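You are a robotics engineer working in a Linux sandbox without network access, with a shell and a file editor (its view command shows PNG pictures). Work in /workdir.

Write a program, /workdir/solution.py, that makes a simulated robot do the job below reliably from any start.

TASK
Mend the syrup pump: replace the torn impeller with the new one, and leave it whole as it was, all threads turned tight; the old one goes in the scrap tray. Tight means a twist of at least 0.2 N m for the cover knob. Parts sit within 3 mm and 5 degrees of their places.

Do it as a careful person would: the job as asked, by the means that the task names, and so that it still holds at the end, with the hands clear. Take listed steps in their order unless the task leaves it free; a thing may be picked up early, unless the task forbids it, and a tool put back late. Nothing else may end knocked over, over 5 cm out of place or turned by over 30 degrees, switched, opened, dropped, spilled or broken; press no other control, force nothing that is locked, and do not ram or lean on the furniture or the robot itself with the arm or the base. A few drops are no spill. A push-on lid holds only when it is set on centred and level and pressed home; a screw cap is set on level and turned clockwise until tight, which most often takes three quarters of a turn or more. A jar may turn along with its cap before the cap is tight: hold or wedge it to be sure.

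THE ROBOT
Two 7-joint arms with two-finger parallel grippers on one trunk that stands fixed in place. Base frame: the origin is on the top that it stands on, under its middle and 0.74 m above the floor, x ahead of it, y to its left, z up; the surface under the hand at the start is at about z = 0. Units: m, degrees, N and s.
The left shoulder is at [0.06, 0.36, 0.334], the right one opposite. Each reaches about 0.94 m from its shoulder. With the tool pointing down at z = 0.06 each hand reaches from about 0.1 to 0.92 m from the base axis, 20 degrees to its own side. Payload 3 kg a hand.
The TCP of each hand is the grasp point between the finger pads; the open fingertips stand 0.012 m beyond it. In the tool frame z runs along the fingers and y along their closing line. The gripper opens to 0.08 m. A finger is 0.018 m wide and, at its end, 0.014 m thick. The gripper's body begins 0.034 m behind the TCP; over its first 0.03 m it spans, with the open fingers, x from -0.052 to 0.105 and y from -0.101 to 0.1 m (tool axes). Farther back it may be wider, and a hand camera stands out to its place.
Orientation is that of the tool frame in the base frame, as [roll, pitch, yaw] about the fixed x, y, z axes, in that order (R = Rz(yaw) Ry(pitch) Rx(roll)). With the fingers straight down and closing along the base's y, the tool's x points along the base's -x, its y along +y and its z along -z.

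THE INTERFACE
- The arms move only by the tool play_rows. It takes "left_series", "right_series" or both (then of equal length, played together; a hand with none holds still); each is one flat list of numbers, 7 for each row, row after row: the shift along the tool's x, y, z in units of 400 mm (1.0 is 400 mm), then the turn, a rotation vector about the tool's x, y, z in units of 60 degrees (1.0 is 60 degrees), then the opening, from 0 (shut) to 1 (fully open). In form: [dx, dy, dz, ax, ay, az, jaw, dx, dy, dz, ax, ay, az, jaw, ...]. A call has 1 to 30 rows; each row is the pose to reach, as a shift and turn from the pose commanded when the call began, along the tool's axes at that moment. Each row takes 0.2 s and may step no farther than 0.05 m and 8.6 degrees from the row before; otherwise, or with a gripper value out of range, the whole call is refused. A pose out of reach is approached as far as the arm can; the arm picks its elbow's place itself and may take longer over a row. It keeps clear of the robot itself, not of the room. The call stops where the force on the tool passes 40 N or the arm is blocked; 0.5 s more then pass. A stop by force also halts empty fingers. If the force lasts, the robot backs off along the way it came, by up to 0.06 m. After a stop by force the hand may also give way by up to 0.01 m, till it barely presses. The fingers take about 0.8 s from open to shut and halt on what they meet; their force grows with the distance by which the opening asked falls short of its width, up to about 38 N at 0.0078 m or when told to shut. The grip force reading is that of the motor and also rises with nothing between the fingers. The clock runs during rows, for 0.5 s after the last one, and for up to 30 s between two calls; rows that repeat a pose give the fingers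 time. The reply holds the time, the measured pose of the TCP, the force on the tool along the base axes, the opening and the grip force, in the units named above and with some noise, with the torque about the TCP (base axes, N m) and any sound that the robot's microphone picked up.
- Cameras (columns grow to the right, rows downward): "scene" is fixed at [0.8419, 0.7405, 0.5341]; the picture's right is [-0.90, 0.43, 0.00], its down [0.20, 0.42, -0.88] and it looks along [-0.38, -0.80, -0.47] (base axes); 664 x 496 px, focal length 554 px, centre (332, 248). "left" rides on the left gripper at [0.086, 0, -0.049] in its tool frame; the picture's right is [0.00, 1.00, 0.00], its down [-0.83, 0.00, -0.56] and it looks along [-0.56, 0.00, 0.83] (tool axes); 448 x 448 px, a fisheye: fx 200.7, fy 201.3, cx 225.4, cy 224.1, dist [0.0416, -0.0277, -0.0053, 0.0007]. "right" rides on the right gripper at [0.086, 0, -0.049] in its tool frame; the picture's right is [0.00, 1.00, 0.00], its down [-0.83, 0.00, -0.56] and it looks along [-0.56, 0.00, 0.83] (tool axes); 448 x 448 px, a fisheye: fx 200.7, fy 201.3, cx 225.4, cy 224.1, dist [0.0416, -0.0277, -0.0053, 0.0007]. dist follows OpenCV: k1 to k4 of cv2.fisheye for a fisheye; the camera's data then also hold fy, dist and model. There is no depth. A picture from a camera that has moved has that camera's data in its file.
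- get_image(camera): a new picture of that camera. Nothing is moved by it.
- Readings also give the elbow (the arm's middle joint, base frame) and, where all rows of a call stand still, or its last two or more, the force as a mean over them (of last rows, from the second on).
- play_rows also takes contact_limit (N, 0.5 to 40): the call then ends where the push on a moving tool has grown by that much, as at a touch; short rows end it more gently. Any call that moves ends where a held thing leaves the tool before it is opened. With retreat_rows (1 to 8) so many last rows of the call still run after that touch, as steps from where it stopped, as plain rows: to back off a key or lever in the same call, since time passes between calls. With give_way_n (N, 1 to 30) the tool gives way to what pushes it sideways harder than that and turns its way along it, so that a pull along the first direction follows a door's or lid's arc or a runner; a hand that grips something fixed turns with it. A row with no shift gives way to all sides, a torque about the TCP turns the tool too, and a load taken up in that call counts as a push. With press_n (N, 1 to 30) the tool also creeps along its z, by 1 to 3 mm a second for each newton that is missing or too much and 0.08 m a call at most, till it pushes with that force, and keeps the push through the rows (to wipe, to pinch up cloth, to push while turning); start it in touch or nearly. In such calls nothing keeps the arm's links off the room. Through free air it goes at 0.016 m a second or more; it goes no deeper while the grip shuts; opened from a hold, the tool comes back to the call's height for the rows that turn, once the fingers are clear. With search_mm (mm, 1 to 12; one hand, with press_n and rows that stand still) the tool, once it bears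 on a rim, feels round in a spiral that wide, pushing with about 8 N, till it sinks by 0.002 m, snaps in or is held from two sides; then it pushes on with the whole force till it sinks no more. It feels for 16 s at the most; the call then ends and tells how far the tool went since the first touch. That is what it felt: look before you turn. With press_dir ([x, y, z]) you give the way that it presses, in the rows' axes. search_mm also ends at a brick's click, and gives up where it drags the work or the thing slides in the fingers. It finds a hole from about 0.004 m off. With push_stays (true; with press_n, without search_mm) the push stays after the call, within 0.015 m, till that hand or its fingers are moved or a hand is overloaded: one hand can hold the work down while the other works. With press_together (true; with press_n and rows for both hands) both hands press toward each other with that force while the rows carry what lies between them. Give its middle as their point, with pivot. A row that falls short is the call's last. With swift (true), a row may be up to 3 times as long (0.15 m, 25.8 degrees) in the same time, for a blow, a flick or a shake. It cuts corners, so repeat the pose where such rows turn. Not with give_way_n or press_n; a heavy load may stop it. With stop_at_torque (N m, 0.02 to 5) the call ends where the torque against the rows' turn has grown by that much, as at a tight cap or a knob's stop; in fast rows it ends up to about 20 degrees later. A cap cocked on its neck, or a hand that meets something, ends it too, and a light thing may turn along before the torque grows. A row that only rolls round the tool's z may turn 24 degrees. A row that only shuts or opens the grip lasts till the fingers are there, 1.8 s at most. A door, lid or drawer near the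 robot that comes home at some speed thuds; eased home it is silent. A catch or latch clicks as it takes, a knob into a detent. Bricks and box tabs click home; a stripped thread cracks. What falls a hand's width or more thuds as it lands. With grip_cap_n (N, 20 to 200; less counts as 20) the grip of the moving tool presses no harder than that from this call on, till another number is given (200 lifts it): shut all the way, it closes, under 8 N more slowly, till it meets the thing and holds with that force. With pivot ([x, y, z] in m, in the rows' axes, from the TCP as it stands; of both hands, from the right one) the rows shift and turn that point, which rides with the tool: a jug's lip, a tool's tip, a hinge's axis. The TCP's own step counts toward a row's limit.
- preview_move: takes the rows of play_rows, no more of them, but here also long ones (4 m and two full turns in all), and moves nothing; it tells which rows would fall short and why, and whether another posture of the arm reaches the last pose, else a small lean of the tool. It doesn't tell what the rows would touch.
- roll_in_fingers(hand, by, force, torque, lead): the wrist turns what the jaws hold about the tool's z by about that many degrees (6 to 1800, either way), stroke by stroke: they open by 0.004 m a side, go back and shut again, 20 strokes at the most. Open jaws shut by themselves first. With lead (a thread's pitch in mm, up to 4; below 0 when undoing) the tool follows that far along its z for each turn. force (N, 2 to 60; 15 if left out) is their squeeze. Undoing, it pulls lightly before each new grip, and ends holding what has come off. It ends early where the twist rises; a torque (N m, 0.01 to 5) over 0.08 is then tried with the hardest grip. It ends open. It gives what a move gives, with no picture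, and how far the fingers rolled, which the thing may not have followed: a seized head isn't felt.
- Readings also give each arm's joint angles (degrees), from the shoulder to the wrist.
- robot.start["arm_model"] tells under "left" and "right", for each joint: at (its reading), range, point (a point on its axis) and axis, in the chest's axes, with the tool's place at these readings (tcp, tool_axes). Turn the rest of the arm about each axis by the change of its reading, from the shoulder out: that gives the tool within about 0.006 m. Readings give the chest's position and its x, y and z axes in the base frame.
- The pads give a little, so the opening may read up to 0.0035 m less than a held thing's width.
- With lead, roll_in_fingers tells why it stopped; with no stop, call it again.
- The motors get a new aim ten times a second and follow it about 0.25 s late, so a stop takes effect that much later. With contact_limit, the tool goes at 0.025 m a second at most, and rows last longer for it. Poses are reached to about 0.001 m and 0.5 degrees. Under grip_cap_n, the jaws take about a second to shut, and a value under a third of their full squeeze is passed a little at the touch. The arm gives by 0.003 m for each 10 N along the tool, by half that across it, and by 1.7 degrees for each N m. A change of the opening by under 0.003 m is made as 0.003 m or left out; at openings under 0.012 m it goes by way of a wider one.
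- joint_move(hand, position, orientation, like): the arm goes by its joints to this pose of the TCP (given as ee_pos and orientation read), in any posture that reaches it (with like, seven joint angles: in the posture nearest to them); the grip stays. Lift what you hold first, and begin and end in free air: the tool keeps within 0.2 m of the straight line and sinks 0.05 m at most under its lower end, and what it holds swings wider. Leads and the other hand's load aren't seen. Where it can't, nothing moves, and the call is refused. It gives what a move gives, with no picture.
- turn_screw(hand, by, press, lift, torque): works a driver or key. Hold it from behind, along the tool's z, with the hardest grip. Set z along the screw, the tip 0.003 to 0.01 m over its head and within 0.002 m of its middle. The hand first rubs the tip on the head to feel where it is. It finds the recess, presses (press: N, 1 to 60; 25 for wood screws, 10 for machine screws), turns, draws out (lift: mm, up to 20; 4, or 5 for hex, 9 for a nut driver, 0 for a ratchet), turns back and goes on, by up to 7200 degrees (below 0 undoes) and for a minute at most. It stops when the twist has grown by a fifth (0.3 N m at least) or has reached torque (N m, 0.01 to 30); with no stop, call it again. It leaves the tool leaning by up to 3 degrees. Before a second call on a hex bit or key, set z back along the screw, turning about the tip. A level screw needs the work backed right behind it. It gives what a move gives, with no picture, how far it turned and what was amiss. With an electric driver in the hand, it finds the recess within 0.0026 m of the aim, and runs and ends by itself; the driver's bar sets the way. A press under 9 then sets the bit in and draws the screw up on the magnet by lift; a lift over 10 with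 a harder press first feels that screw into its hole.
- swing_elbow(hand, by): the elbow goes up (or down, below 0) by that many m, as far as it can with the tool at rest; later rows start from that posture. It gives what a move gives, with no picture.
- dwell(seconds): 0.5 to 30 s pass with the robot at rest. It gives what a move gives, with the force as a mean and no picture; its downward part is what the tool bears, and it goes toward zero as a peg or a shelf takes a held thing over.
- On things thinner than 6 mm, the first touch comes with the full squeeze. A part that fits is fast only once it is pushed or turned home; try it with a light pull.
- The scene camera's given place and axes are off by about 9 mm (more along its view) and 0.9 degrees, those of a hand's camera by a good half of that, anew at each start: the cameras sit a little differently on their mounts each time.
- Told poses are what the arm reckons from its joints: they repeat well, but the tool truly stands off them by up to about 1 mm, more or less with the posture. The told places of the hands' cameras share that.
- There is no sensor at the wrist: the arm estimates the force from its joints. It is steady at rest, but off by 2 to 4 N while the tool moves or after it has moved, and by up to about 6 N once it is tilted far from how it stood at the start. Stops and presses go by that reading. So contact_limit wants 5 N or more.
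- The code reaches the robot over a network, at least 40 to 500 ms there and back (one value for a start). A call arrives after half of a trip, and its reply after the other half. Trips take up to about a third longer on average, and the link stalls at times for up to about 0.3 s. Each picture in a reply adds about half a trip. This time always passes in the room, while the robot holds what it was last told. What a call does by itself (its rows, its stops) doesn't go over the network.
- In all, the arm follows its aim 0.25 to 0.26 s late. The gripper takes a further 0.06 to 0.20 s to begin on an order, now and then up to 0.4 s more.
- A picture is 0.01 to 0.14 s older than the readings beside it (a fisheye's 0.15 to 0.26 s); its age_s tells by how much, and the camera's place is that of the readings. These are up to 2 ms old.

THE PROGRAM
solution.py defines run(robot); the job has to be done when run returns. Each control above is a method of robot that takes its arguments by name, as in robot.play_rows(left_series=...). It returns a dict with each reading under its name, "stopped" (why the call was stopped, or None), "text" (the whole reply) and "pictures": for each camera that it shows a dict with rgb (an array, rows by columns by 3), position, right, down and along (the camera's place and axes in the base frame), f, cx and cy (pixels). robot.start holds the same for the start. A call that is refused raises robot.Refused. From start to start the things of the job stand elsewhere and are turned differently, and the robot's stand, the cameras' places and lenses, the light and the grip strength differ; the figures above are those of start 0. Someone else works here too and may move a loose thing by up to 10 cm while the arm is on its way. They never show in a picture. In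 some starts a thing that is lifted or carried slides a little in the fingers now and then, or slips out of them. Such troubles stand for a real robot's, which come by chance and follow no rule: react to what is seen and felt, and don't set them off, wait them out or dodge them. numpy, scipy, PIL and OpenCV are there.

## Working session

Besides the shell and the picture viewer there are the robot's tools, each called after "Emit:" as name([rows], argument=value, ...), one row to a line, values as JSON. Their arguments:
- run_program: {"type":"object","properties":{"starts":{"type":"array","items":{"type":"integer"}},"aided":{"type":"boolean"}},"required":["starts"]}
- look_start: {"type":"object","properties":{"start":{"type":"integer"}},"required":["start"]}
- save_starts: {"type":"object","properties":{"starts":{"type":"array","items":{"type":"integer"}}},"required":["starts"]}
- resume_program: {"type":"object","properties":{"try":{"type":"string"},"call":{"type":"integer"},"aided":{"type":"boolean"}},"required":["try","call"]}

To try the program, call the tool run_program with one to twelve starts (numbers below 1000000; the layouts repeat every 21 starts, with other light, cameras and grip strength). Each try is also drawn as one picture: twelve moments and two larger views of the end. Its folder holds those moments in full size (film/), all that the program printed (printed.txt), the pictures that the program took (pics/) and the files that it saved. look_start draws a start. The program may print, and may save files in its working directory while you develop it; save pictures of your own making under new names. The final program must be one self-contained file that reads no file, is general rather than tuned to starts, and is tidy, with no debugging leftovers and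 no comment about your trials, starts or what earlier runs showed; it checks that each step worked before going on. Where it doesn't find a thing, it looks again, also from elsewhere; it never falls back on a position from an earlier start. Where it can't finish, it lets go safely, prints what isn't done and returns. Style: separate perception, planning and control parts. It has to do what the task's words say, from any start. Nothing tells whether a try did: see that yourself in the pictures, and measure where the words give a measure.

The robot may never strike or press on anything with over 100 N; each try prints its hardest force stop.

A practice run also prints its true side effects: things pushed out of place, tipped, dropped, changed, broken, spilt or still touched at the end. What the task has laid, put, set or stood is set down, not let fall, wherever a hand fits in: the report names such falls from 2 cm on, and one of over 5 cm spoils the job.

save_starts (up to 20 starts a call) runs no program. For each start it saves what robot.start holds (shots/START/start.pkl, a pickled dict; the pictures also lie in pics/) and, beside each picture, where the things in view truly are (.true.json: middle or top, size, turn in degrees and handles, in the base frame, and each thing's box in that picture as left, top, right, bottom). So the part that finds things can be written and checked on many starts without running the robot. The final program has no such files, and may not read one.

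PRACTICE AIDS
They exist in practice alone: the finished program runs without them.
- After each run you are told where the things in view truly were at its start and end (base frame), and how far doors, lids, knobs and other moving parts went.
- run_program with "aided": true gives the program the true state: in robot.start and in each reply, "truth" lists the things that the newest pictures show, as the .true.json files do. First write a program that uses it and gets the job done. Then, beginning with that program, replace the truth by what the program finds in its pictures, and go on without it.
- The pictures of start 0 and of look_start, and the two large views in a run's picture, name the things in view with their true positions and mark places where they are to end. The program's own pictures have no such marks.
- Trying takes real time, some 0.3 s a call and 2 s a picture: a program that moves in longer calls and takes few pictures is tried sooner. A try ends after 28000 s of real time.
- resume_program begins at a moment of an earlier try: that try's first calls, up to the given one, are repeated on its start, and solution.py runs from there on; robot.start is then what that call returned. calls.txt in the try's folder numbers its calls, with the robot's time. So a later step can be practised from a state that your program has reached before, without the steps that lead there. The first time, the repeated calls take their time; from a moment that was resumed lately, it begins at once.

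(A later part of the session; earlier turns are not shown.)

```bash
cd /workdir; cat src/h_job.py
```

```text
# ---------------------------------------------------------------------------
# The job
# ---------------------------------------------------------------------------

ATTEMPTS = 8
TIGHTENING_GRIP = 26
LOOKOUTS = ((0.58, 0.02), (0.58, 0.22), (0.48, -0.08), (0.66, 0.12))


class Job:
    def __init__(self, robot):
        self.scene = Scene()
        self.left, self.right = Arm(robot, "left"), Arm(robot, "right")
        self.to_do = []

    # Getting about and looking

    def other(self, arm):
        return self.left if arm is self.right else self.right

    def travel(self, arm, place):
        height = cruising_height(self.scene, arm.load, arm.grasp) if self.scene.pump.pose is not None else 0.25
        arm.travel(place, height)

    def park(self, arm):
        self.travel(arm, make_place((0.46, arm.side * 0.42, 0.33), 0))

    def look_from(self, arm, place):
        self.travel(arm, place)
        return arm.look()

    def survey(self, arm):
        """Finds the pump, its board and what stands on it, and how the arm's camera sits on its mount."""
        scene = self.scene
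        for x, y in LOOKOUTS:
            arm.opening = 0.08
            overview = self.look_from(arm, make_place((x, arm.side * y, 0.3), 0, 15))
            sighting = find_standing(overview, scene, scene.pump)
            if not sighting:
                continue
            yaw = 90 if scene.pump.pose is None else heading(scene.pump.pose)
            scene.set_pump(upright(*sighting.pose[:2, 3], BOARD_TOP, yaw + wrap(heading(sighting.pose) - yaw, 180)))
            board = find_board(overview, scene)
            if board is None:
                continue
            scene.board.pose = board
            calibrate([overview], scene, coarse((TEAL, GREY), 12, 8, 4), False)
            arm.mount, arm.opening = overview.mount, 0.044
            x, y = scene.pump.pose[:2, 3]
            views = [overview] + [self.look_from(arm, make_place((x + ahead, y, 0.18), -arm.side * yaw, tilt))
                                  for ahead, yaw, tilt in ((0.02, 0, 20), (0, 180, 0), (0, 90, 0))]
            calibrate(views, scene, coarse((TEAL, GREY), 16, 10, 6, 4), False)
            if calibrate(views, scene, FINE) > 0.65:
                arm.mount = overview.mount
                scene.rails.pose = find_rails(overview, scene)
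                for thing in (scene.tray, scene.new):
                    sighting = find_standing(overview, scene, thing)
                    if sighting:
                        scene.note(thing, sighting.pose)
                return
        raise Missing("the pump was not found")

    def search(self, arm, thing):
        """Looks for a thing from several sides: around its last place, then all over the board."""
        if not arm.load:
            arm.opening = 0.08
        for x, y, places in plan_search(arm.side, self.scene, arm.tool if thing.pose is None else thing.pose):
            sighting = find_lost([self.look_from(arm, place) for place in places], self.scene, thing, x, y)
            if sighting:
                self.scene.note(thing, sighting.pose)
                return
        raise Missing(f"the {thing.name} was not found")

    def confirm(self, arm, thing, view):
        """Finds a thing in a picture, or else searches for it. Tells whether it was seen where expected."""
        scene = self.scene
        if thing.fitted and not self.confirm(arm, scene.pump, view):
            return False
        sighting = (find_on_seat if thing.fitted else find_near)(view, scene, thing)
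        if not sighting:
            self.search(arm, thing)
            return False
        moved = gap(thing.pose, sighting.pose)
        scene.note(thing, sighting.pose)
        return moved < 0.01

    def grip_for(self, arm, thing):
        grip = plan_grip(arm.side, self.scene, thing)
        if grip is None:
            raise Trouble(f"there is no room for the hand at the {thing.name}")
        return grip

    def observe(self, arm, thing):
        """Hovers over a thing and measures its pose from close by."""
        if thing.lost or thing.pose is None:
            self.search(arm, thing)
        for _ in range(3):
            place, arm.opening = self.grip_for(arm, thing)
            if self.confirm(arm, thing, self.look_from(arm, behind(place, HOVER))):
                return

    def inspect_seat(self, arm, thing):
        """Looks at a thing on the pump, and gives how far it stands over its seat."""
        self.observe(arm, thing)
        if not thing.fitted:
            raise Trouble(f"the {thing.name} is not on its seat")
        return thing.pose[2, 3] - self.scene.seat(thing)[2, 3]

    # Taking things

    def grip(self, arm, thing, grip, force=FULL_GRIP):
        """Brings the open hand to a thing and shuts it."""
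        place, arm.opening = grip
        self.travel(arm, behind(place, HOVER))
        if not arm.move(behind(place, 0.012), place, pace=0.008, contact_limit=14):
            if apply(inverse(arm.tool), place[:3])[2] > 0.0025:
                raise Trouble(f"the fingers met something on the way to the {thing.name}")
            arm.rise(0.001)
        self.shut_on(arm, thing, force)

    def shut_on(self, arm, thing, force=FULL_GRIP):
        arm.shut(force)
        if not (arm.spans(thing.kind) if thing.fitted else arm.width > 0.005):
            raise Trouble(f"the fingers did not get hold of the {thing.name}")

    def fetch(self, arm, thing):
        """Takes a thing up, from the pump or from wherever it lies."""
        scene = self.scene
        self.observe(arm, thing)
        grip = self.grip_for(arm, thing)
        lift = 0.045 if thing.fitted and thing.kind is not KNOB else 0.014
        if thing.fitted and thing.kind is KNOB:
            self.unscrew(arm, thing, grip.place)
        else:
            if thing.fitted and thing is scene.old:
                scene.new.seat = turned(thing.seat, heading(thing.pose) - heading(scene.seat(thing)))
            self.grip(arm, thing, grip)
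        arm.take(thing)
        if not arm.rise(lift, pace=0.004):
            raise Trouble(f"the {thing.name} did not come up")

    def unscrew(self, arm, knob, place):
        """Undoes a knob stroke by stroke till it follows a light pull."""
        yaws = reachable_yaws(arm.side, place, place[3], 60, 158)
        span = yaws[-1] - yaws[0]
        self.grip(arm, knob, Grip(make_place(place[:3], yaws[0]), KNOB.opening))
        for _ in range(math.ceil(9 * 360 / span)):
            arm.roll(span, PITCH * span / 360)
            height = arm.tool[2, 3]
            arm.rise(0.003)
            if arm.tool[2, 3] - height > 0.0018:
                knob.pose = upright(*knob.pose[:2, 3], arm.tool[2, 3] - KNOB.grip_height, arm.place[3])
                return
            arm.rise(-0.003)
            arm.open(KNOB.opening)
            arm.roll(-span)
            self.shut_on(arm, knob)
        raise Trouble(f"the {knob.name} does not come off")

    # Putting things down

    def check_grasp(self, arm, view):
        """Measures how the load sits in the fingers. Tells whether the picture showed that."""
        sighting = not arm.squashing and find_in_hand(view, self.scene, arm.load, arm.grasp)
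        if sighting:
            arm.grasp, arm.load.pose = clamped(inverse(view.tool) @ sighting.pose), sighting.pose
        return bool(sighting)

    def lower(self, arm, place):
        """Lowers the load till it bears, and gives how far the hand then is over the place."""
        arm.move(above(place, -0.003), pace=0.0025, contact_limit=9)
        arm.ease()
        return arm.tool[2, 3] - place[2]

    def lay_down(self, arm, thing):
        """Sets the load down on the board."""
        kind, avoided = thing.kind, []
        if kind is COVER and lean(footing(kind, arm.grasp)) > 90:
            self.turn_over(arm, thing)
            return
        for _ in range(3):
            spot, place = plan_rest(arm, self.scene, avoided)
            if spot is None:
                break
            self.check_grasp(arm, self.look_from(arm, above(place, 0.02)))
            place = place_near(spot @ footing(kind, arm.grasp), arm.grasp, 180 if arm.holds_squarely and kind.flat else 1, place[3])
            self.travel(arm, above(place, 0.012))
            if self.lower(arm, place) < 0.01:
                arm.let_go()
                thing.pose = upright(*thing.pose[:2, 3], spot[2, 3], heading(thing.pose))
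                return
            avoided.append(spot)
        raise Trouble(f"there is no place to lay the {thing.name} down")

    def turn_over(self, giver, thing):
        """Holds an upside-down load out to the other hand, which lays it down the right way up."""
        taker = self.other(giver)
        try:
            self.travel(giver, make_place(MEETING_POINT, -90 * giver.side, -90))
            self.check_grasp(giver, giver.look())
            self.grip(taker, thing, plan_handover(taker.side, thing))
            taker.take(thing)
            giver.let_go()
            self.park(giver)
            self.lay_down(taker, thing)
        finally:
            self.finish(taker)

    def scrap(self, arm, thing):
        """Sets the load down in the scrap tray."""
        scene, lying = self.scene, thing.kind.lying(POINTING_DOWN @ arm.grasp[:3, :3])
        if scene.tray.pose is None:
            self.search(arm, scene.tray)
        for attempt in range(4):
            place, _ = plan_release(arm, Surroundings(scene, thing), raised(scene.tray.pose, TRAY_FLOOR) @ lying, 30)
            if self.confirm(arm, scene.tray, self.look_from(arm, above(place, 0.05))) or attempt > 1:
                place = place_near(raised(scene.tray.pose, TRAY_FLOOR) @ lying, arm.grasp, 1, place[3])
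                self.travel(arm, above(place, 0.03))
                if self.lower(arm, place) < 0.012:
                    arm.let_go()
                    return
        raise Trouble("the torn impeller could not be set into the tray")

    # Fitting things to the pump

    def line_up(self, arm, thing, clearance, choose):
        """Holds the load squarely right over its seat, and gives the hand's place with it seated.

        choose(yaw) gives that place: the best one without a yaw, else the one nearest to it.
        """
        hidden = 0
        for attempt in range(8):
            if not arm.holds_squarely or hidden == 1:
                self.lay_down(arm, thing)
                self.fetch(arm, thing)
                if not arm.holds_squarely:
                    continue
            place = choose(None)
            view = self.look_from(arm, above(place, clearance))
            if not self.confirm(arm, self.scene.pump, view) and attempt < 5:
                continue
            hidden = 0 if self.check_grasp(arm, view) else hidden + 1
            better = choose(place[3])
            if (arm.holds_squarely and hidden != 1 and np.linalg.norm(better[:3] - place[:3]) < 0.002
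                    and abs(better[3:] - place[3:]).max() < 3):
                self.travel(arm, above(better, clearance - 0.004))
                return better
        raise Trouble(f"the {thing.name} could not be lined up")

    def seated_place(self, arm, yaw):
        """The hand's place with the load on its seat, turned as the seat demands."""
        seat, period = self.scene.seat(arm.load), arm.load.kind.period
        if yaw is None:
            return plan_release(arm, Surroundings(self.scene, arm.load), seat, period)[0]
        return place_near(seat, arm.grasp, period, yaw)

    def let_go_on_seat(self, arm, thing):
        """Releases the load on the pump, and gives how far it is then seen over its seat."""
        thing.fitted = True
        arm.let_go()
        return self.inspect_seat(arm, thing)

    def slide_on(self, arm, thing):
        """Lowers the plate or the cover over both studs."""
        clearance = STUD_TOP - thing.seat[2, 3] + 0.009
        for _ in range(3):
            place = self.line_up(arm, thing, clearance, functools.partial(self.seated_place, arm))
            if self.lower(arm, place) < 0.005:
                if self.let_go_on_seat(arm, thing) > 0.0025:
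                    raise Trouble(f"the {thing.name} does not lie flat")
                return
            arm.rise(clearance, pace=0.005)
        self.lay_down(arm, thing)
        raise Trouble(f"the {thing.name} does not go over the studs")

    def press_in(self, arm, thing):
        """Sets the new impeller on its shaft and presses it home."""
        place = self.line_up(arm, thing, 0.044, functools.partial(self.seated_place, arm))
        missing = self.lower(arm, place)
        for force in (30, 35):
            arm.rise(-missing - 0.016, pace=max((missing + 0.016) / 27.5, 0.0012), contact_limit=force)
            arm.ease()
            missing = arm.tool[2, 3] - place[2]
            if missing < 0.001:
                break
        if missing > 0.006:
            arm.rise(0.045, pace=0.004)
            self.lay_down(arm, thing)
            raise Trouble("the new impeller does not go onto the shaft")
        if self.let_go_on_seat(arm, thing) > 0.0012:
            raise Trouble("the new impeller is not home")

    def screw_on(self, arm, knob):
        """Starts a knob on its stud, runs it down and tightens it."""
        def wound_back(_):
            seat = self.scene.seat(knob)[:3, 3]
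            place = make_place(seat, mid_yaw(arm.side, seat) + 150)
            place[:3] -= hand_pose(place)[:3, :3] @ arm.grasp[:3, 3]
            return place

        seated = self.line_up(arm, knob, STUD_TOP - knob.seat[2, 3] + 0.009, wound_back)
        if self.lower(arm, above(seated, 0.006)) > 0.003:
            arm.rise(0.015)
            raise Trouble(f"the {knob.name} missed its stud")
        arm.roll(-300, press_n=5)
        height = arm.tool[2, 3]
        arm.ease()
        arm.rise(0.004)
        if arm.tool[2, 3] - height > 0.002:
            raise Trouble(f"the {knob.name} did not take the thread")
        knob.fitted = True
        arm.open(KNOB.opening)
        arm.move(make_place((*seated[:2], height), arm.place[3]))
        while height > seated[2] + 0.0012:
            arm.roll(300)
            self.shut_on(arm, knob, TIGHTENING_GRIP)
            arm.roll(-300, -PITCH * 300 / 360)
            arm.open(KNOB.opening)
            height -= PITCH * 300 / 360
        knob.pose = self.scene.seat(knob)
        arm.rise(HOVER, pace=0.02)
        self.tighten(arm, knob)

    def tighten(self, arm, knob):
        """Turns a knob with a measured grip till it is seen to stay behind the fingers."""
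        before = None
        for _ in range(10):
            rise = self.inspect_seat(arm, knob)
            yaw = heading(knob.pose)
            if before is not None and abs(wrap(yaw - before, 60)) < 10:
                if rise > 0.002:
                    raise Trouble(f"the {knob.name} jams before it is down")
                return
            point = apply(knob.pose, (0, 0, KNOB.grip_height))
            place = make_place(point, reachable_yaws(arm.side, point, yaw, 60, 158)[-1])
            self.grip(arm, knob, Grip(place, KNOB.opening), TIGHTENING_GRIP)
            arm.roll(-210, -min(rise, PITCH / 2))
            arm.let_go()
            before = yaw
        raise Trouble(f"the {knob.name} does not get tight")

    # The whole job

    def transfer(self, arm, thing, deliver):
        """Fetches a thing and delivers it, beginning again when something goes wrong."""
        for _ in range(ATTEMPTS):
            try:
                if not arm.load:
                    self.fetch(arm, thing)
                deliver(arm, thing)
                return
            except Trouble as trouble:
                print(f"Setback: {trouble}.")
                self.back_off(arm, thing)
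        raise Trouble(f"the {thing.name} could not be handled")

    def back_off(self, arm, thing):
        """Frees the hand after a setback. A loose thing is then looked for afresh."""
        with contextlib.suppress(Trouble):
            if not arm.load:
                thing.lost = not thing.fitted
                arm.open(max(arm.width + 0.006, thing.opening))
            arm.rise(0.03)

    def mend(self):
        scene, left, right = self.scene, self.left, self.right
        shell = scene.knobs + [scene.cover, scene.plate]
        steps = [(right, thing, self.lay_down, f"taking off the {thing.name}") for thing in shell]
        steps += [(left, scene.old, self.scrap, "scrapping the torn impeller"),
                  (left, scene.new, self.press_in, "fitting the new impeller")]
        steps += [(right, thing, self.screw_on if thing.kind is KNOB else self.slide_on,
                   f"putting back the {thing.name}") for thing in shell[::-1]]
        self.to_do = [words for *_, words in steps]
        for arm in (left, right):
            self.park(self.other(arm))
            self.survey(arm)
        working = right
        for arm, thing, deliver, words in steps:
            if arm is not working:
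                self.park(working)
                working = arm
            self.transfer(arm, thing, deliver)
            self.to_do.remove(words)

    def finish(self, arm):
        """Sets down whatever a hand still holds and takes it away."""
        if arm.load:
            self.lay_down(arm, arm.load)
        elif arm.opening == 0:
            arm.open(0.08)
        self.park(arm)


def run(robot):
    job = Job(robot)
    for step in (job.mend, functools.partial(job.finish, job.right), functools.partial(job.finish, job.left)):
        try:
            step()
        except (Trouble, Missing, robot.Refused) as trouble:
            print(f"Stopped: {trouble}.")
    print("Not done: " + ", ".join(job.to_do) + "." if job.to_do else "The pump is mended.")
```

```bash
cd /workdir; cat src/c_view.py src/d_fit.py src/e_see.py
```

```text
# ---------------------------------------------------------------------------
# Perception: pictures
# ---------------------------------------------------------------------------

def ramp(values, low, high):
    return np.clip((values - low) / (high - low), 0, 1).astype(np.float32)


class View:
    """One picture of a hand's fisheye camera, with the tool's pose and the camera's place on the tool."""

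    def __init__(self, picture, tool, opening, mount):
        self.image = cv2.GaussianBlur(picture["rgb"].astype(np.float32), (0, 0), 0.6)
        self.tool, self.opening, self.mount = tool, opening, mount
        self.focal = np.float32([picture["f"], picture.get("fy", picture["f"])])
        self.centre = np.float32([picture["cx"], picture["cy"]]) - 0.5
        self.lens = np.float32([*picture["dist"][::-1], 1])
        self.maps, self.fields = {}, {}

    @property
    def camera(self):
        return self.tool @ self.mount

    def pixels(self, points):
        """The pixels of points given in the camera's frame."""
        radius = np.maximum(np.hypot(points[..., 0], points[..., 1]), 1e-9)
        angle = np.minimum(np.arctan2(radius, points[..., 2]), 1.35)
        scale = angle * np.polyval(self.lens, angle ** 2) / radius
        return points[..., :2] * scale[..., None] * self.focal + self.centre

    def rays(self, pixels):
        """Unit rays through pixels, in the camera's frame."""
        flat = (np.asarray(pixels, float) - self.centre) / self.focal
        radius = np.maximum(np.linalg.norm(flat, axis=-1), 1e-9)
        angles = np.linspace(0, 1.35, 200)
        angle = np.interp(radius, angles * np.polyval(self.lens, angles ** 2), angles)
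        return np.concatenate([flat * (np.sin(angle) / radius)[..., None], np.cos(angle)[..., None]], axis=-1)

    def project(self, points):
        return self.pixels(apply(inverse(self.camera), points))

    def inside(self, pixels, margin=8):
        return np.linalg.norm(pixels - self.centre, axis=-1) < min(self.image.shape[:2]) / 2 - margin

    def clear(self, pixels):
        """Which pixels the gripper's own body leaves free."""
        rays = self.rays(pixels) @ self.mount[:3, :3].T
        return rays[..., 2] > -0.27 * rays[..., 0]

    def usable(self):
        pixels = np.indices(self.image.shape[:2])[::-1].transpose(1, 2, 0)
        return self.inside(pixels) & self.clear(pixels)

    def likeness(self, colour):
        """How much each pixel looks like one of the parts' colours, from 0 to 1."""
        if not self.maps:
            pixels = self.image[::3, ::3].reshape(-1, 3)
            plain = pixels[(pixels.min(1) > 0.75 * pixels.max(1)) & (pixels.max(1) > 40)]
            white = np.median(plain[plain.sum(1) > 0.9 * np.median(plain.sum(1))], axis=0)
            red, green, blue = np.log((self.image + 6) / (white + 6)).transpose(2, 0, 1)
            light, cool, bluish = (red + green + blue) / 3, green - red, blue - green
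            self.maps = {
                GREY: ramp(light, -0.75, -0.25) * ramp(np.hypot(cool, bluish), 0.2, 0.06),
                TEAL: ramp(cool, 0.05, 0.15) * ramp(bluish, -0.08, 0.0) * ramp(bluish, 0.35, 0.2),
                DARK: ramp(light, -0.3, -0.9) * ramp(cool, 0.16, 0.07) * ramp(cool, -0.5, -0.33),
                BLUE: ramp(bluish, 0.1, 0.4),
                RED: ramp(cool, -0.1, -0.55) * ramp(bluish, -0.5, -0.3)}
        return self.maps[colour]

    def edge_field(self, colour, blur):
        """Per pixel, the way in which a colour sets in; without a colour, the doubled way of any edge."""
        if (colour, blur) not in self.fields:
            image = cv2.GaussianBlur(self.likeness(colour) if colour else self.image, (0, 0), blur)
            down, right = np.gradient(image * 2.1 * blur, axis=(0, 1))
            field = right + 1j * down
            if not colour:
                field = (field ** 2).mean(2)
                field *= np.tanh(np.sqrt(abs(field)) / 12) / (abs(field) + 1e-9)
            self.fields[colour, blur] = np.dstack([field.real, field.imag]) * self.usable[..., None]
        return self.fields[colour, blur]

    def fingers(self, shape, mount=None):
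        """Both fingers as bodies in the camera's frame."""
        to_camera = inverse(self.mount if mount is None else mount)
        return [(shape, to_camera @ f) for f in finger_frames(self.opening)]

    def bodies(self, bodies):
        """Bodies given in the base frame, in the camera's frame."""
        to_camera = inverse(self.camera)
        return [(shape, to_camera @ pose) for shape, pose in bodies]
# ---------------------------------------------------------------------------
# Perception: fitting shapes to edges
# ---------------------------------------------------------------------------

def cast(bodies, rays):
    """The distance and colour of what each ray from the camera meets first."""
    depth, colour = np.full(len(rays), np.inf), np.zeros(len(rays), int)
    for shape, pose in bodies:
        eye, local = inverse(pose)[:3, 3], rays @ pose[:3, :3]
        for solid in shape.bodies:
            run = solid.entry(eye, local)
            nearer = run < depth
            depth[nearer], colour[nearer] = run[nearer], solid.colour
    return depth, colour


def sample(image, pixels):
    pixels = pixels.astype(np.float32)
    return cv2.remap(image, pixels[..., 0], pixels[..., 1], cv2.INTER_LINEAR, borderMode=cv2.BORDER_REPLICATE)


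class Contour:
    """The edge points of one body that a view should show, and where the picture has them."""

    def __init__(self, view, bodies, index, whole=False):
        shape, pose = bodies[index]
        chosen = shape.outline(inverse(pose)[:3, 3])
        points = apply(pose, shape.points[chosen])
        pixels = view.pixels(points)
        along = view.pixels(points + shape.tangents[chosen] @ pose[:3, :3].T * 1e-4) - pixels
        span = np.linalg.norm(along, axis=1) * 1e4 * shape.lengths[chosen]
        reach = np.linalg.norm(points, axis=1)
        keep = cast([bodies[index]], unit(points))[0] > reach - 0.0012
        possible = span[keep].sum()
        if not whole:
            keep &= view.inside(pixels) & view.clear(pixels)
        keep[keep] = cast(bodies[:index] + bodies[index + 1:], unit(points[keep]))[0] > reach[keep] - 0.0012
        self.share = span[keep].sum() / max(possible, 1.0)
        self.view, self.bodies, self.index = view, bodies, index
        self.points, self.pixels = shape.points[chosen][keep], pixels[keep]
        self.normals = unit(along[keep])[:, ::-1] * (1, -1)
        self.weights = np.minimum(span[keep] / 3, 1.0)
        self.offsets, self.found = np.zeros(len(self.points)), np.zeros(len(self.points), bool)

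    def profiles(self, image, steps):
        line = self.pixels[:, None] + self.normals[:, None] * steps[None, :, None]
        side = self.normals[:, None, ::-1] * (1, -1)
        return sum(sample(image, line + side * k) for k in (-1, 0, 1)) / 3

    def select(self, keep):
        for name in ("points", "pixels", "normals", "weights", "offsets", "found"):
            setattr(self, name, getattr(self, name)[keep])

    def thinned(self, count):
        """Indices of about so many points, evenly spread."""
        total = np.cumsum(self.weights)
        return np.unique(np.searchsorted(total, np.linspace(0, total[-1], count))) if len(total) else []

    def face(self, colour):
        """Keeps the points on the border of a colour, with their normals turned into it."""
        behind, ahead = (cast(self.bodies, self.view.rays(self.pixels + self.normals * k))[1] for k in (-0.8, 0.8))
        sign = (ahead == colour).astype(float) - (behind == colour)
        self.normals = self.normals * sign[:, None]
        self.select(sign != 0)

    def search(self, reach, colour=None):
        """Looks across each edge for a step: of any kind, or into the given colour."""
        if colour:
            self.face(colour)
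        if not len(self.points):
            return self
        steps = np.arange(-reach - 1, reach + 1.01, 0.5)
        if colour:
            values = self.profiles(self.view.likeness(colour), steps)
            strength, least = values[:, 2:] - values[:, :-2], 0.08
        else:
            values = self.profiles(self.view.image, steps)
            strength, least = np.linalg.norm(values[:, 2:] - values[:, :-2], axis=2), 4.0
        before, here, after = strength[:, :-2], strength[:, 1:-1], strength[:, 2:]
        peaks = (here >= before) & (here > after) & (here > least)
        score = np.where(peaks, np.sqrt(np.abs(here)) * np.exp(-(steps[2:-2] / reach) ** 2), 0)
        rows, best = np.arange(len(score)), score.argmax(1)
        before, here, after = before[rows, best], here[rows, best], after[rows, best]
        self.found = score[rows, best] > 0
        fraction = 0.25 * (before - after) / np.minimum(before - 2 * here + after, -1e-6)
        self.offsets = np.where(self.found, steps[2:-2][best] + fraction, 0)
        return self

    def misses(self, pose):
        """How far each point lies from its edge in the picture, in pixels, with the body at that pose."""
        return ((self.view.pixels(apply(pose, self.points)) - self.pixels) * self.normals).sum(1) - self.offsets


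def agreement(contours, within=0.9):
    """The share of the expected edges that the pictures show in place."""
    total = sum(c.weights.sum() for c in contours)
    return sum(c.weights[c.found & (np.abs(c.offsets) < within)].sum() for c in contours) / max(total, 8.0)


def align(arrange, spread, stages, guess=None):
    """Fits parameters so that the edges of shapes fall on those of the pictures.

    arrange(parameters) gives, for each view, (view, fitted bodies, hiding bodies) with poses in the
    camera's frame. spread is each parameter's prior deviation, stages are (reach in pixels, colours).
    """
    spread = np.asarray(spread, float)
    state = np.zeros(len(spread)) if guess is None else np.asarray(guess) / spread

    def look(reach, colours):
        return [(v, Contour(view, fitted + hiding, i).search(reach, colour))
                for v, (view, fitted, hiding) in enumerate(arrange(state * spread))
                for i in range(len(fitted)) for colour in colours]

    def misses(contours, at):
        views = arrange(at * spread)
        return np.concatenate([c.misses(views[v][1][c.index][1]) for v, c in contours])

    for reach, colours in stages:
        contours = look(reach, colours)
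        weights = np.concatenate([c.weights * c.found for _, c in contours])
        base = misses(contours, state)
        slope = np.stack([misses(contours, state + 0.01 * e) - base for e in np.eye(len(state))], 1) / 0.01
        step = np.zeros(len(state))
        for scale in np.geomspace(reach * 0.7, max(0.35, reach * 0.15), 5):
            trust = weights / (1 + ((base + slope @ step) / scale) ** 2) ** 2 / (2.5 * scale) ** 2
            step = np.linalg.solve(slope.T @ (slope * trust[:, None]) + np.eye(len(state)),
                                   -slope.T @ (trust * base) - state)
        state = state + step
    return state * spread, [c for _, c in look(2, (None,))]
# ---------------------------------------------------------------------------
# Perception: finding things
# ---------------------------------------------------------------------------

FINE = [(3, (None,)), (2, (None,)), (2, (None,))]


def coarse(colours, *reaches):
    return [(reach, colours) for reach in reaches]


def calibrate(views, scene, stages, with_fingers=True):
    """Fits the camera's place on the hand together with the pump's and the board's poses."""
    mount, pump, board = views[0].mount, scene.pump.pose, scene.board.pose
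    riders = [(t.kind.shape, scene.on_pump(t)) for t in scene.assembly() if t is not scene.old]
    others = [t.body for t in scene.others(scene.board, *scene.assembly())]

    def unpack(x):
        return (mount @ nudge(x), pump @ upright(x[6], x[7], x[8], x[9]), board @ upright(x[10], x[11], x[8], x[12]))

    def arrange(x):
        new_mount, new_pump, new_board = unpack(x)
        world = [(shape, new_pump @ seat) for shape, seat in riders] + [(BOARD.shape, new_board)]
        result = []
        for k, view in enumerate(views):
            to_camera = inverse(shifted(view.tool, x[13 + 3 * k:16 + 3 * k]) @ new_mount)
            pads, fingers = view.fingers(PAD, new_mount), view.fingers(FINGER, new_mount)
            result.append((view, [(shape, to_camera @ pose) for shape, pose in world] + pads * with_fingers,
                           [(shape, to_camera @ pose) for shape, pose in others] + fingers
                           + pads * (not with_fingers)))
        return result

    spread = [0.006, 0.006, 0.009] + [0.6] * 3 + [0.01, 0.01, 0.0005, 3, 0.01, 0.01, 3] + [0.0003] * 3 * len(views)
    x, contours = align(arrange, spread, stages)
    mount, pump, scene.board.pose = unpack(x)
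    scene.set_pump(pump)
    for view in views:
        view.mount = mount
    return agreement(contours)


class Sighting:
    """A pose that fits the pictures, and how well."""

    def __init__(self, pose, edges, colour, seen):
        self.pose, self.edges, self.colour, self.seen = pose, edges, colour, seen
        self.score = edges * colour * min(1.0, seen / 0.5)


def colour_samples(view, bodies, colour):
    """How much the visible face of the first body has its colour, point by point."""
    shape, pose = bodies[0]
    corners = view.pixels(apply(pose, shape.corners))
    pixels = np.stack(np.meshgrid(*np.linspace(corners.min(0), corners.max(0), 28).T), axis=-1).reshape(-1, 2)
    pixels = pixels[view.inside(pixels) & view.clear(pixels)]
    rays = view.rays(pixels)
    own, colours = cast(bodies[:1], rays)
    pixels = pixels[(colours == colour) & (own <= cast(bodies, rays)[0])]
    return sample(view.likeness(colour), pixels[None])[0] if len(pixels) else np.zeros(1)


def fit(views, kind, pose, others, spread, stages, pivot=None, riders=()):
    """Refines a pose. spread holds the prior deviations along and about the pivot's axes."""
    pivot = frame(apply(pose, kind.middle)) if pivot is None else pivot
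    group = [(kind.shape, pose)] + list(riders)
    hiding = [view.bodies(others) + view.fingers(PAD) + view.fingers(FINGER) for view in views]

    def change(x):
        return pivot @ nudge(x) @ inverse(pivot)

    def arrange(x):
        moved = [(shape, change(x) @ at) for shape, at in group]
        return [(view, view.bodies(moved), hidden) for view, hidden in zip(views, hiding)]

    x, contours = align(arrange, spread, stages)
    colour = 1.0
    if kind.colour:
        colour = np.concatenate([colour_samples(v, own + hidden, kind.colour) for v, own, hidden in arrange(x)]).mean()
    seen = np.mean([max(c.share for c in contours if c.view is view) for view in views])
    return Sighting(change(x) @ pose, agreement(contours), min(1.0, colour / 0.65), seen)


def stages_for(kind, *reaches):
    """First after the kind's colour, if it has one, then after any edge."""
    return coarse((kind.colour,), *reaches) + FINE


def outline_scores(view, kind, poses, others, offsets, step):
    """How well the outline of each pose, moved by each offset, suits a picture."""
    scores = np.zeros((len(poses), len(offsets)))
    pixel = view.project(poses[0][:3, 3])
    if not (view.inside(pixel, -40) and view.clear(pixel - (0, 40))):
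        return scores
    to_camera = inverse(view.camera)
    shifts = np.float32(offsets @ to_camera[:3, :3].T)
    blur = 0.5 * step * view.focal[0] / np.linalg.norm(apply(to_camera, poses[0][:3, 3]))
    field = view.edge_field(kind.colour, max(round(blur * 3) / 3, 1.0))
    for k, pose in enumerate(poses):
        contour = Contour(view, view.bodies([(kind.shape, pose)] + list(others)), 0, whole=True)
        if kind.colour:
            contour.face(kind.colour)
        contour.select(contour.thinned(60))
        if len(contour.points) >= 10:
            x, y = contour.normals.T
            ways = contour.normals if kind.colour else np.c_[x * x - y * y, 2 * x * y]
            pixels = view.pixels(np.float32(apply(to_camera @ pose, contour.points)) + shifts[:, None])
            scores[k] = sample(field, pixels).reshape(len(shifts), -1) @ ways.ravel() / len(ways)
    return scores


def scan(views, kind, poses, radius, step, others=(), count=4):
    """Slides poses over a level square. Gives (score, pose) for the best places."""
    line = np.arange(-radius, radius + step / 2, step)
    offsets = np.stack(np.meshgrid(line, line, [0.0]), axis=-1).reshape(-1, 3)
    scores = np.mean([outline_scores(view, kind, poses, others, offsets, step) for view in views], axis=0)
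    best = []
    for _ in range(count):
        k, i = np.unravel_index(scores.argmax(), scores.shape)
        if scores[k, i] < 0.08:
            break
        best.append((scores[k, i], shifted(poses[k], offsets[i])))
        scores[:, np.linalg.norm(offsets - offsets[i], axis=1) < max(3 * step, kind.radius / 2)] = 0
    return best


def scan_step(kind):
    return 0.008 if kind in (PUMP, TRAY) else 0.004


def scenery(scene, thing):
    return [t.body for t in scene.others(scene.board, *scene.group(thing))]


def refine(views, scene, thing, pose, spread, *reaches):
    riders = [(t.kind.shape, pose @ scene.on_pump(t)) for t in scene.group(thing)[1:] if t.kind.flat]
    return fit(views, thing.kind, pose, scenery(scene, thing), spread, stages_for(thing.kind, *reaches), None, riders)


def best_sighting(sightings, least):
    best = max(sightings, key=lambda s: s.score, default=None)
    return best if best and best.score > least else None


def find_near(view, scene, thing):
    """Looks for a loose thing where it was last seen."""
    step = scan_step(thing.kind) / 2
    poses = [turned(thing.pose, yaw) for yaw in range(-20, 21, 5)]
    found = scan([view], thing.kind, poses, 4 * step, step, scenery(scene, thing), 1)
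    poses = [thing.pose] + [pose for _, pose in found]
    spread = (0.003, 0.003, 0.001, 2, 2, 6) if lean(thing.pose) > 1 else (0.003, 0.003, 0, 0, 0, 6)
    return best_sighting([refine([view], scene, thing, pose, spread, 5, 3) for pose in poses], thing.kind.least_score)


def seat_sightings(views, scene, thing):
    """Heights and turns at which a thing may sit on its stud or shaft."""
    seat, flat = scene.seat(thing), thing.kind.flat
    spread = (0.0003, 0.0003, 0.003, 0.3, 0.3, 1 if flat else 10)
    rises = {0, 0.003, 0.006, round(thing.pose[2, 3] - seat[2, 3], 3) if thing.fitted else 0.012}
    poses = [raised(turned(seat, yaw), rise) for rise in rises for yaw in ((0,) if flat else (0, 15, 30, 45))]
    sightings = [refine(views, scene, thing, pose, spread, 5, 3) for pose in poses]
    return [s for s in sightings if s.pose[2, 3] > seat[2, 3] - 0.003]


def find_on_seat(view, scene, thing):
    return best_sighting(seat_sightings([view], scene, thing), thing.kind.least_score)


def promising(views, scene, thing, centres, rotation, period, count):
    """The poses that suit the pictures best, with a thing lying in one way in squares around some centres."""
    kind, step = thing.kind, scan_step(thing.kind)
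    yaws = np.arange(0, period, min(15, math.degrees(1.7 * step / kind.radius)))
    found = [entry for centre in centres
             for entry in scan(views, kind, [upright(*centre, yaw) @ kind.lying(rotation) for yaw in yaws],
                               15 * step, step)]
    twins = [t for t in scene.others(thing) if (t.kind.colour, t.kind.period) == (kind.colour, kind.period)]
    poses = [pose for _, pose in sorted(found, key=lambda entry: -entry[0])]
    return [pose for pose in poses if all(apart(apply(pose, kind.middle), t) for t in twins)][:count]


def apart(point, thing):
    """Whether a point lies off a thing: beside it or over it."""
    x, y, z = apply(inverse(thing.pose), point)
    return math.hypot(x, y) > 0.02 or z > 2 * thing.kind.middle[2] + 0.002


def squares(kind, xs, ys, height):
    """Centres of the squares that a scan needs to cover an area."""
    size = 30 * scan_step(kind)
    return [(x, y, height) for x in np.arange(xs[0] + size / 2, xs[1] + size / 4, size)
            for y in np.arange(ys[0] + size / 2, ys[1] + size / 4, size)]


def find_standing(view, scene, thing):
    """Looks in a whole picture for a thing that stands on the board."""
    centres = squares(thing.kind, WORK_X, WORK_Y, BOARD_TOP)
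    poses = promising([view], scene, thing, centres, np.eye(3), thing.kind.period, 8)
    return best_sighting([refine([view], scene, thing, pose, (0.006, 0.006, 0, 0, 0, 6), 6, 3) for pose in poses],
                         thing.kind.least_score)


def find_lost(views, scene, thing, x, y):
    """Looks in pictures from several sides for a thing near a place: on the board or the pump, upright or not."""
    kind, pump = thing.kind, scene.pump.pose
    centres = squares(kind, (x - 0.12, x + 0.12), (y - 0.12, y + 0.12), BOARD_TOP + 0.002 * bool(kind.falls))
    spread = (0.004, 0.004, 0.005, 7, 7, 7) if kind.falls else (0.006, 0.006, 0, 0, 0, 6)
    sightings, ledges = [], []
    if kind.falls and math.hypot(x - pump[0, 3], y - pump[1, 3]) < 0.18:
        sightings = seat_sightings(views, scene, thing)
        ledges = [apply(pump, (along, 0, height)) for along, height in PUMP_LEDGES]
    for spin, fall in ((0, 0),) + kind.falls:
        places = centres + (ledges if fall < 30 or not kind.flat else [])
        rotation, period = turn("zx", (spin, fall)), 360 if fall % 180 else kind.period
        poses = promising(views, scene, thing, places, rotation, period, 5)
        sightings += [refine(views, scene, thing, pose, spread, 6, 4, 3) for pose in poses]
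        sightings = [s for s in sightings if scene.admits(thing, s.pose)]
        if best_sighting(sightings, 0.72):
            break
    return best_sighting(sightings, kind.least_score)


def find_board(view, scene):
    """The board under the pump."""
    found = scan([view], BOARD, [turned(scene.pump.pose, yaw) for yaw in range(-30, 31, 5)], 0.12, 0.012, count=1)
    return found[0][1] if found else None


def find_rails(view, scene):
    """Which way round the board lies, told by its rails."""
    poses = [turned(scene.board.pose, yaw) for yaw in (0, 180)]
    hiding, spread = scenery(scene, scene.rails), (0.001, 0.001, 0, 0, 0, 0.1)
    return max(poses, key=lambda pose: fit([view], RAILS, pose, hiding, spread, FINE).edges)


def find_in_hand(view, scene, thing, grasp):
    """A held thing's pose, which may have shifted between the fingers."""
    kind, others = thing.kind, scenery(scene, thing)

    def attempt(change, spread):
        return fit([view], kind, view.tool @ nudge(change) @ grasp, others, spread, stages_for(kind, 5, 4), view.tool)

    unmoved = attempt(np.zeros(6), (0.001, 0.0003, 0.0007, 0.4, 1.5, 4))
    slides = ((0, 0, 0), (-0.003, 0, 0), (0.003, 0, 0), (0, -10, 0), (0, 10, 0), (0, 0, -15), (0, 0, 15))
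    sightings = [attempt((x, 0, z, 0, tilt, twist), (0.001, 0.0003, 0.002, 0.7, 3, 6))
                 for x, tilt, twist in slides for z in (0, 0.003, 0.006)]
    unmoved.score += 0.04
    return best_sighting([unmoved] + sightings, 0.55)
```

```bash
cd /workdir; cat devtail.py devdrop.py build.sh lg.sh; cat /tmp/sub.py
```

```text
# ---- development logging ----
import pickle, traceback, time as _time
_log=open('log.txt','w'); _S={'t':0,'n':0,'calls':0,'truth':None}
def L(*a): _log.write(' '.join(str(x) for x in a)+'\n'); _log.flush()
def P5(p): return '(%.1f %.1f %.1f y%.1f t%.1f)'%(p[0]*1e3,p[1]*1e3,p[2]*1e3,p[3],p[4])
def PP(T): return 'None' if T is None else '(%.1f %.1f %.1f y%.1f l%.1f)'%(*(T[:3,3]*1e3),heading(T),lean(T))
_print=print
def print(*a): _print('[%.0f]'%_S['t'],*a); L('PRINT',*a)
class _Robot:
    def __init__(s,r): s.r=r; s.start=r.start; s.Refused=r.Refused
    def play_rows(s,**k):
        r=s.r.play_rows(**k); h='left' if 'left_series' in k else 'right'; _S['t']=r['time']; _S['calls']+=1
        ex=[l for l in r['text'].split('\n') if any(w in l for w in('sound','reach','heard','thud','click','crack'))]
        L('  #%d %.1f %s rows%d'%(_S['calls'],r['time'],h[0],len(k[h+'_series'])//7),{a:b for a,b in k.items() if 'series' not in a} or '',P5(place_of(frame(r[h+'_ee_pos'],turn('xyz',r[h+'_orientation'])),90 if h=='right' else -90)),'F',r[h+'_wrist_force'],'Tz',r[h+'_ft_torque'][2],'w',r[h+'_gripper_width'],r[h+'_grip_force'],r['stopped'] or '',' '.join(ex)[:200])
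        return r
    def get_image(s,**k):
        r=s.r.get_image(**k); _S['calls']+=1; _S['pic']=r['pictures'][k['camera']]; _S['truth']=r.get('truth'); return r
    def __getattr__(s,n): return getattr(s.r,n)
_look=Arm.look
def _l(s):
    v=_look(s); _S['n']+=1; v.n=_S['n']
    pickle.dump({'pic':_S['pic'],'tool':v.tool,'opening':v.opening,'mount':v.mount,'truth':_S['truth'],'load':s.load and s.load.name,'grasp':s.grasp,'scene':{t.name:(t.pose,t.fitted) for t in _S['job'].scene.things},'lost':[t.name for t in _S['job'].scene.things if t.lost]},open('v%03d.pkl'%_S['n'],'wb'))
    L('  #%d LOOK v%03d'%(_S['calls'],_S['n']),*(['HELD',s.load.name,_tr(s.load,s.tool@s.grasp),'tooltilt %.1f'%s.place[4]] if s.load else [])); return v
Arm.look=_l
def _tr(thing,pose):
    n={'cover':'pump cover','pump':'syrup pump'}.get(thing.name,'cover knob' if 'knob' in thing.name else thing.name)
    c=[t for t in _S['truth'] or [] if t['name']==n and 'centre' in t]
    if not c: return ''
    m=apply(pose,(0,0,c[0]['size'][2]/2 if pose is None else {'syrup pump':.054}.get(n,thing.kind.middle[2]))); t=min(c,key=lambda t:np.linalg.norm(t['centre']-m))
    return 'ERR %s yaw %.1f truetilt %s'%(((m-t['centre'])*1e3).round(1).tolist(),wrap(heading(pose)-t['yaw']-(30 if thing.kind.period==60 else 0),thing.kind.period),t.get('tilt'))
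def _wrapfind(name):
    f=globals()[name]
    def g(view,scene,thing,*a):
        t0=_time.process_time(); s=f(view,scene,thing,*a)
        L('    ',name,'v%03d'%(view[0] if isinstance(view,list) else view).n,thing.name,*(('e%.2f c%.2f s%.2f'%(s.edges,s.colour,s.seen),PP(s.pose),_tr(thing,s.pose)) if s else ('NONE',)),'%.1fs'%(_time.process_time()-t0),*(['change',((inverse(view.tool)@s.pose)[:3,3]*1e3-a[0][:3,3]*1e3).round(1),'lean %.1f'%lean(frame(rotation=POINTING_DOWN)@inverse(view.tool)@s.pose)] if s and name=='find_in_hand' else []))
        return s
    globals()[name]=g
for _n in [n for n in list(globals()) if n.startswith('find_') and n not in('find_board','find_rails')]: _wrapfind(_n)
def _wrapm(name):
    f=getattr(Job,name)
    def g(s,*a,**k):
        L(name.upper(),*[x.name for x in a if hasattr(x,'name')]); r=f(s,*a,**k)
        if name=='survey': L('   surveyed',{t.name:PP(t.pose) for t in s.scene.things if not t.fitted})
        return r
    setattr(Job,name,g)
for _n in ('survey','fetch','lay_down','scrap','slide_on','press_in','screw_on','tighten','back_off','search'):
    if hasattr(Job,_n): _wrapm(_n)
_init=Job.__init__
def _i(s,r): _init(s,r); _S['job']=s
Job.__init__=_i
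_run=run
def run(robot):
    try: _run(_Robot(robot))
    except Exception: L(traceback.format_exc()); _print(traceback.format_exc()[-900:])

# ---- development: let things go on purpose to exercise the recovery ----
_rng=[None]; _P=0.4; _dropped={}
_take=Arm.take
def _tk(s,thing):
    was=thing.fitted; _take(s,thing)
    if _rng[0] is None: _rng[0]=np.random.default_rng(int(s.robot.start['pictures']['scene']['rgb'].sum()))
    key=(thing.name,was); _S['drop']=None
    if key not in _dropped:
        _dropped[key]=1
        if _rng[0].random()<_P: _S['drop']=_S['t']+(_rng[0].uniform(1.5,5.5) if was else _rng[0].uniform(2.5,7.5))
Arm.take=_tk
_pr=_Robot.play_rows
def _p(s,**k):
    h='left' if 'left_series' in k else 'right'; arm=getattr(_S['job'],h); rows=np.array(k[h+'_series']).reshape(-1,7)
    if not arm.load: _S['drop']=None
    if _S.get('drop') and len(k)==1 and len(rows)>3 and _S['t']+0.2*len(rows)>_S['drop']:
        i=int(np.clip((_S['drop']-_S['t'])/0.2,0,len(rows)-3)); _S['drop']=None
        rows=rows[:i+3].copy(); rows[i:,6]=min(1,(arm.width+0.01)/0.08)
        L('DEVDROP',arm.load.name); _print('DEVDROP',arm.load.name)
        _pr(s,**{h+'_series':rows.ravel().tolist()})
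        r=dict(_pr(s,**{h+'_series':[0.0]*7})); r['stopped']='the held thing left the tool'; return r
    return _pr(s,**k)
_Robot.play_rows=_p
#!/bin/bash
cd /workdir
python3 - "$@" <<'P'
import sys,glob
parts=[open('src/head.py').read().rstrip()]+[open(f).read().strip() for f in sorted(glob.glob('src/?_*.py'))]
s='\n\n\n'.join(parts)+'\n'
open('clean.py','w').write(s)
for a in sys.argv[1:]: s+=open(a).read()
open('solution.py','w').write(s)
P
python3 -c "import ast;ast.parse(open('solution.py').read())"
#!/bin/bash
# lg.sh run start pattern before after
grep -v "LOOK v[0-9]*$" runs/$1_start$2/log.txt | sed 's/stopped in row [0-9]* ([a-z]* hand): the force on the tool/STOP/; s/changed by as much as was asked/touch/; s/; the commanded pose is now the measured one//; s/(the readings are from after the stop)//; s/Tz [-0-9.]* //; s/rows[0-9]* //; s/contact_limit/cl/; s/grip_cap_n/cap/; s/truetilt/tt/; s/^ *//' | grep -m${6:-1} -B$4 -A$5 -E "$3" | cut -c1-190
def sub(f,a,b,n=1):
    f='/workdir/src/'+f if not f.startswith('/') else f
    s=open(f).read(); assert s.count(a)>=1,(f,a); assert n!=1 or s.count(a)==1,(f,a,s.count(a)); open(f,'w').write(s.replace(a,b))
```

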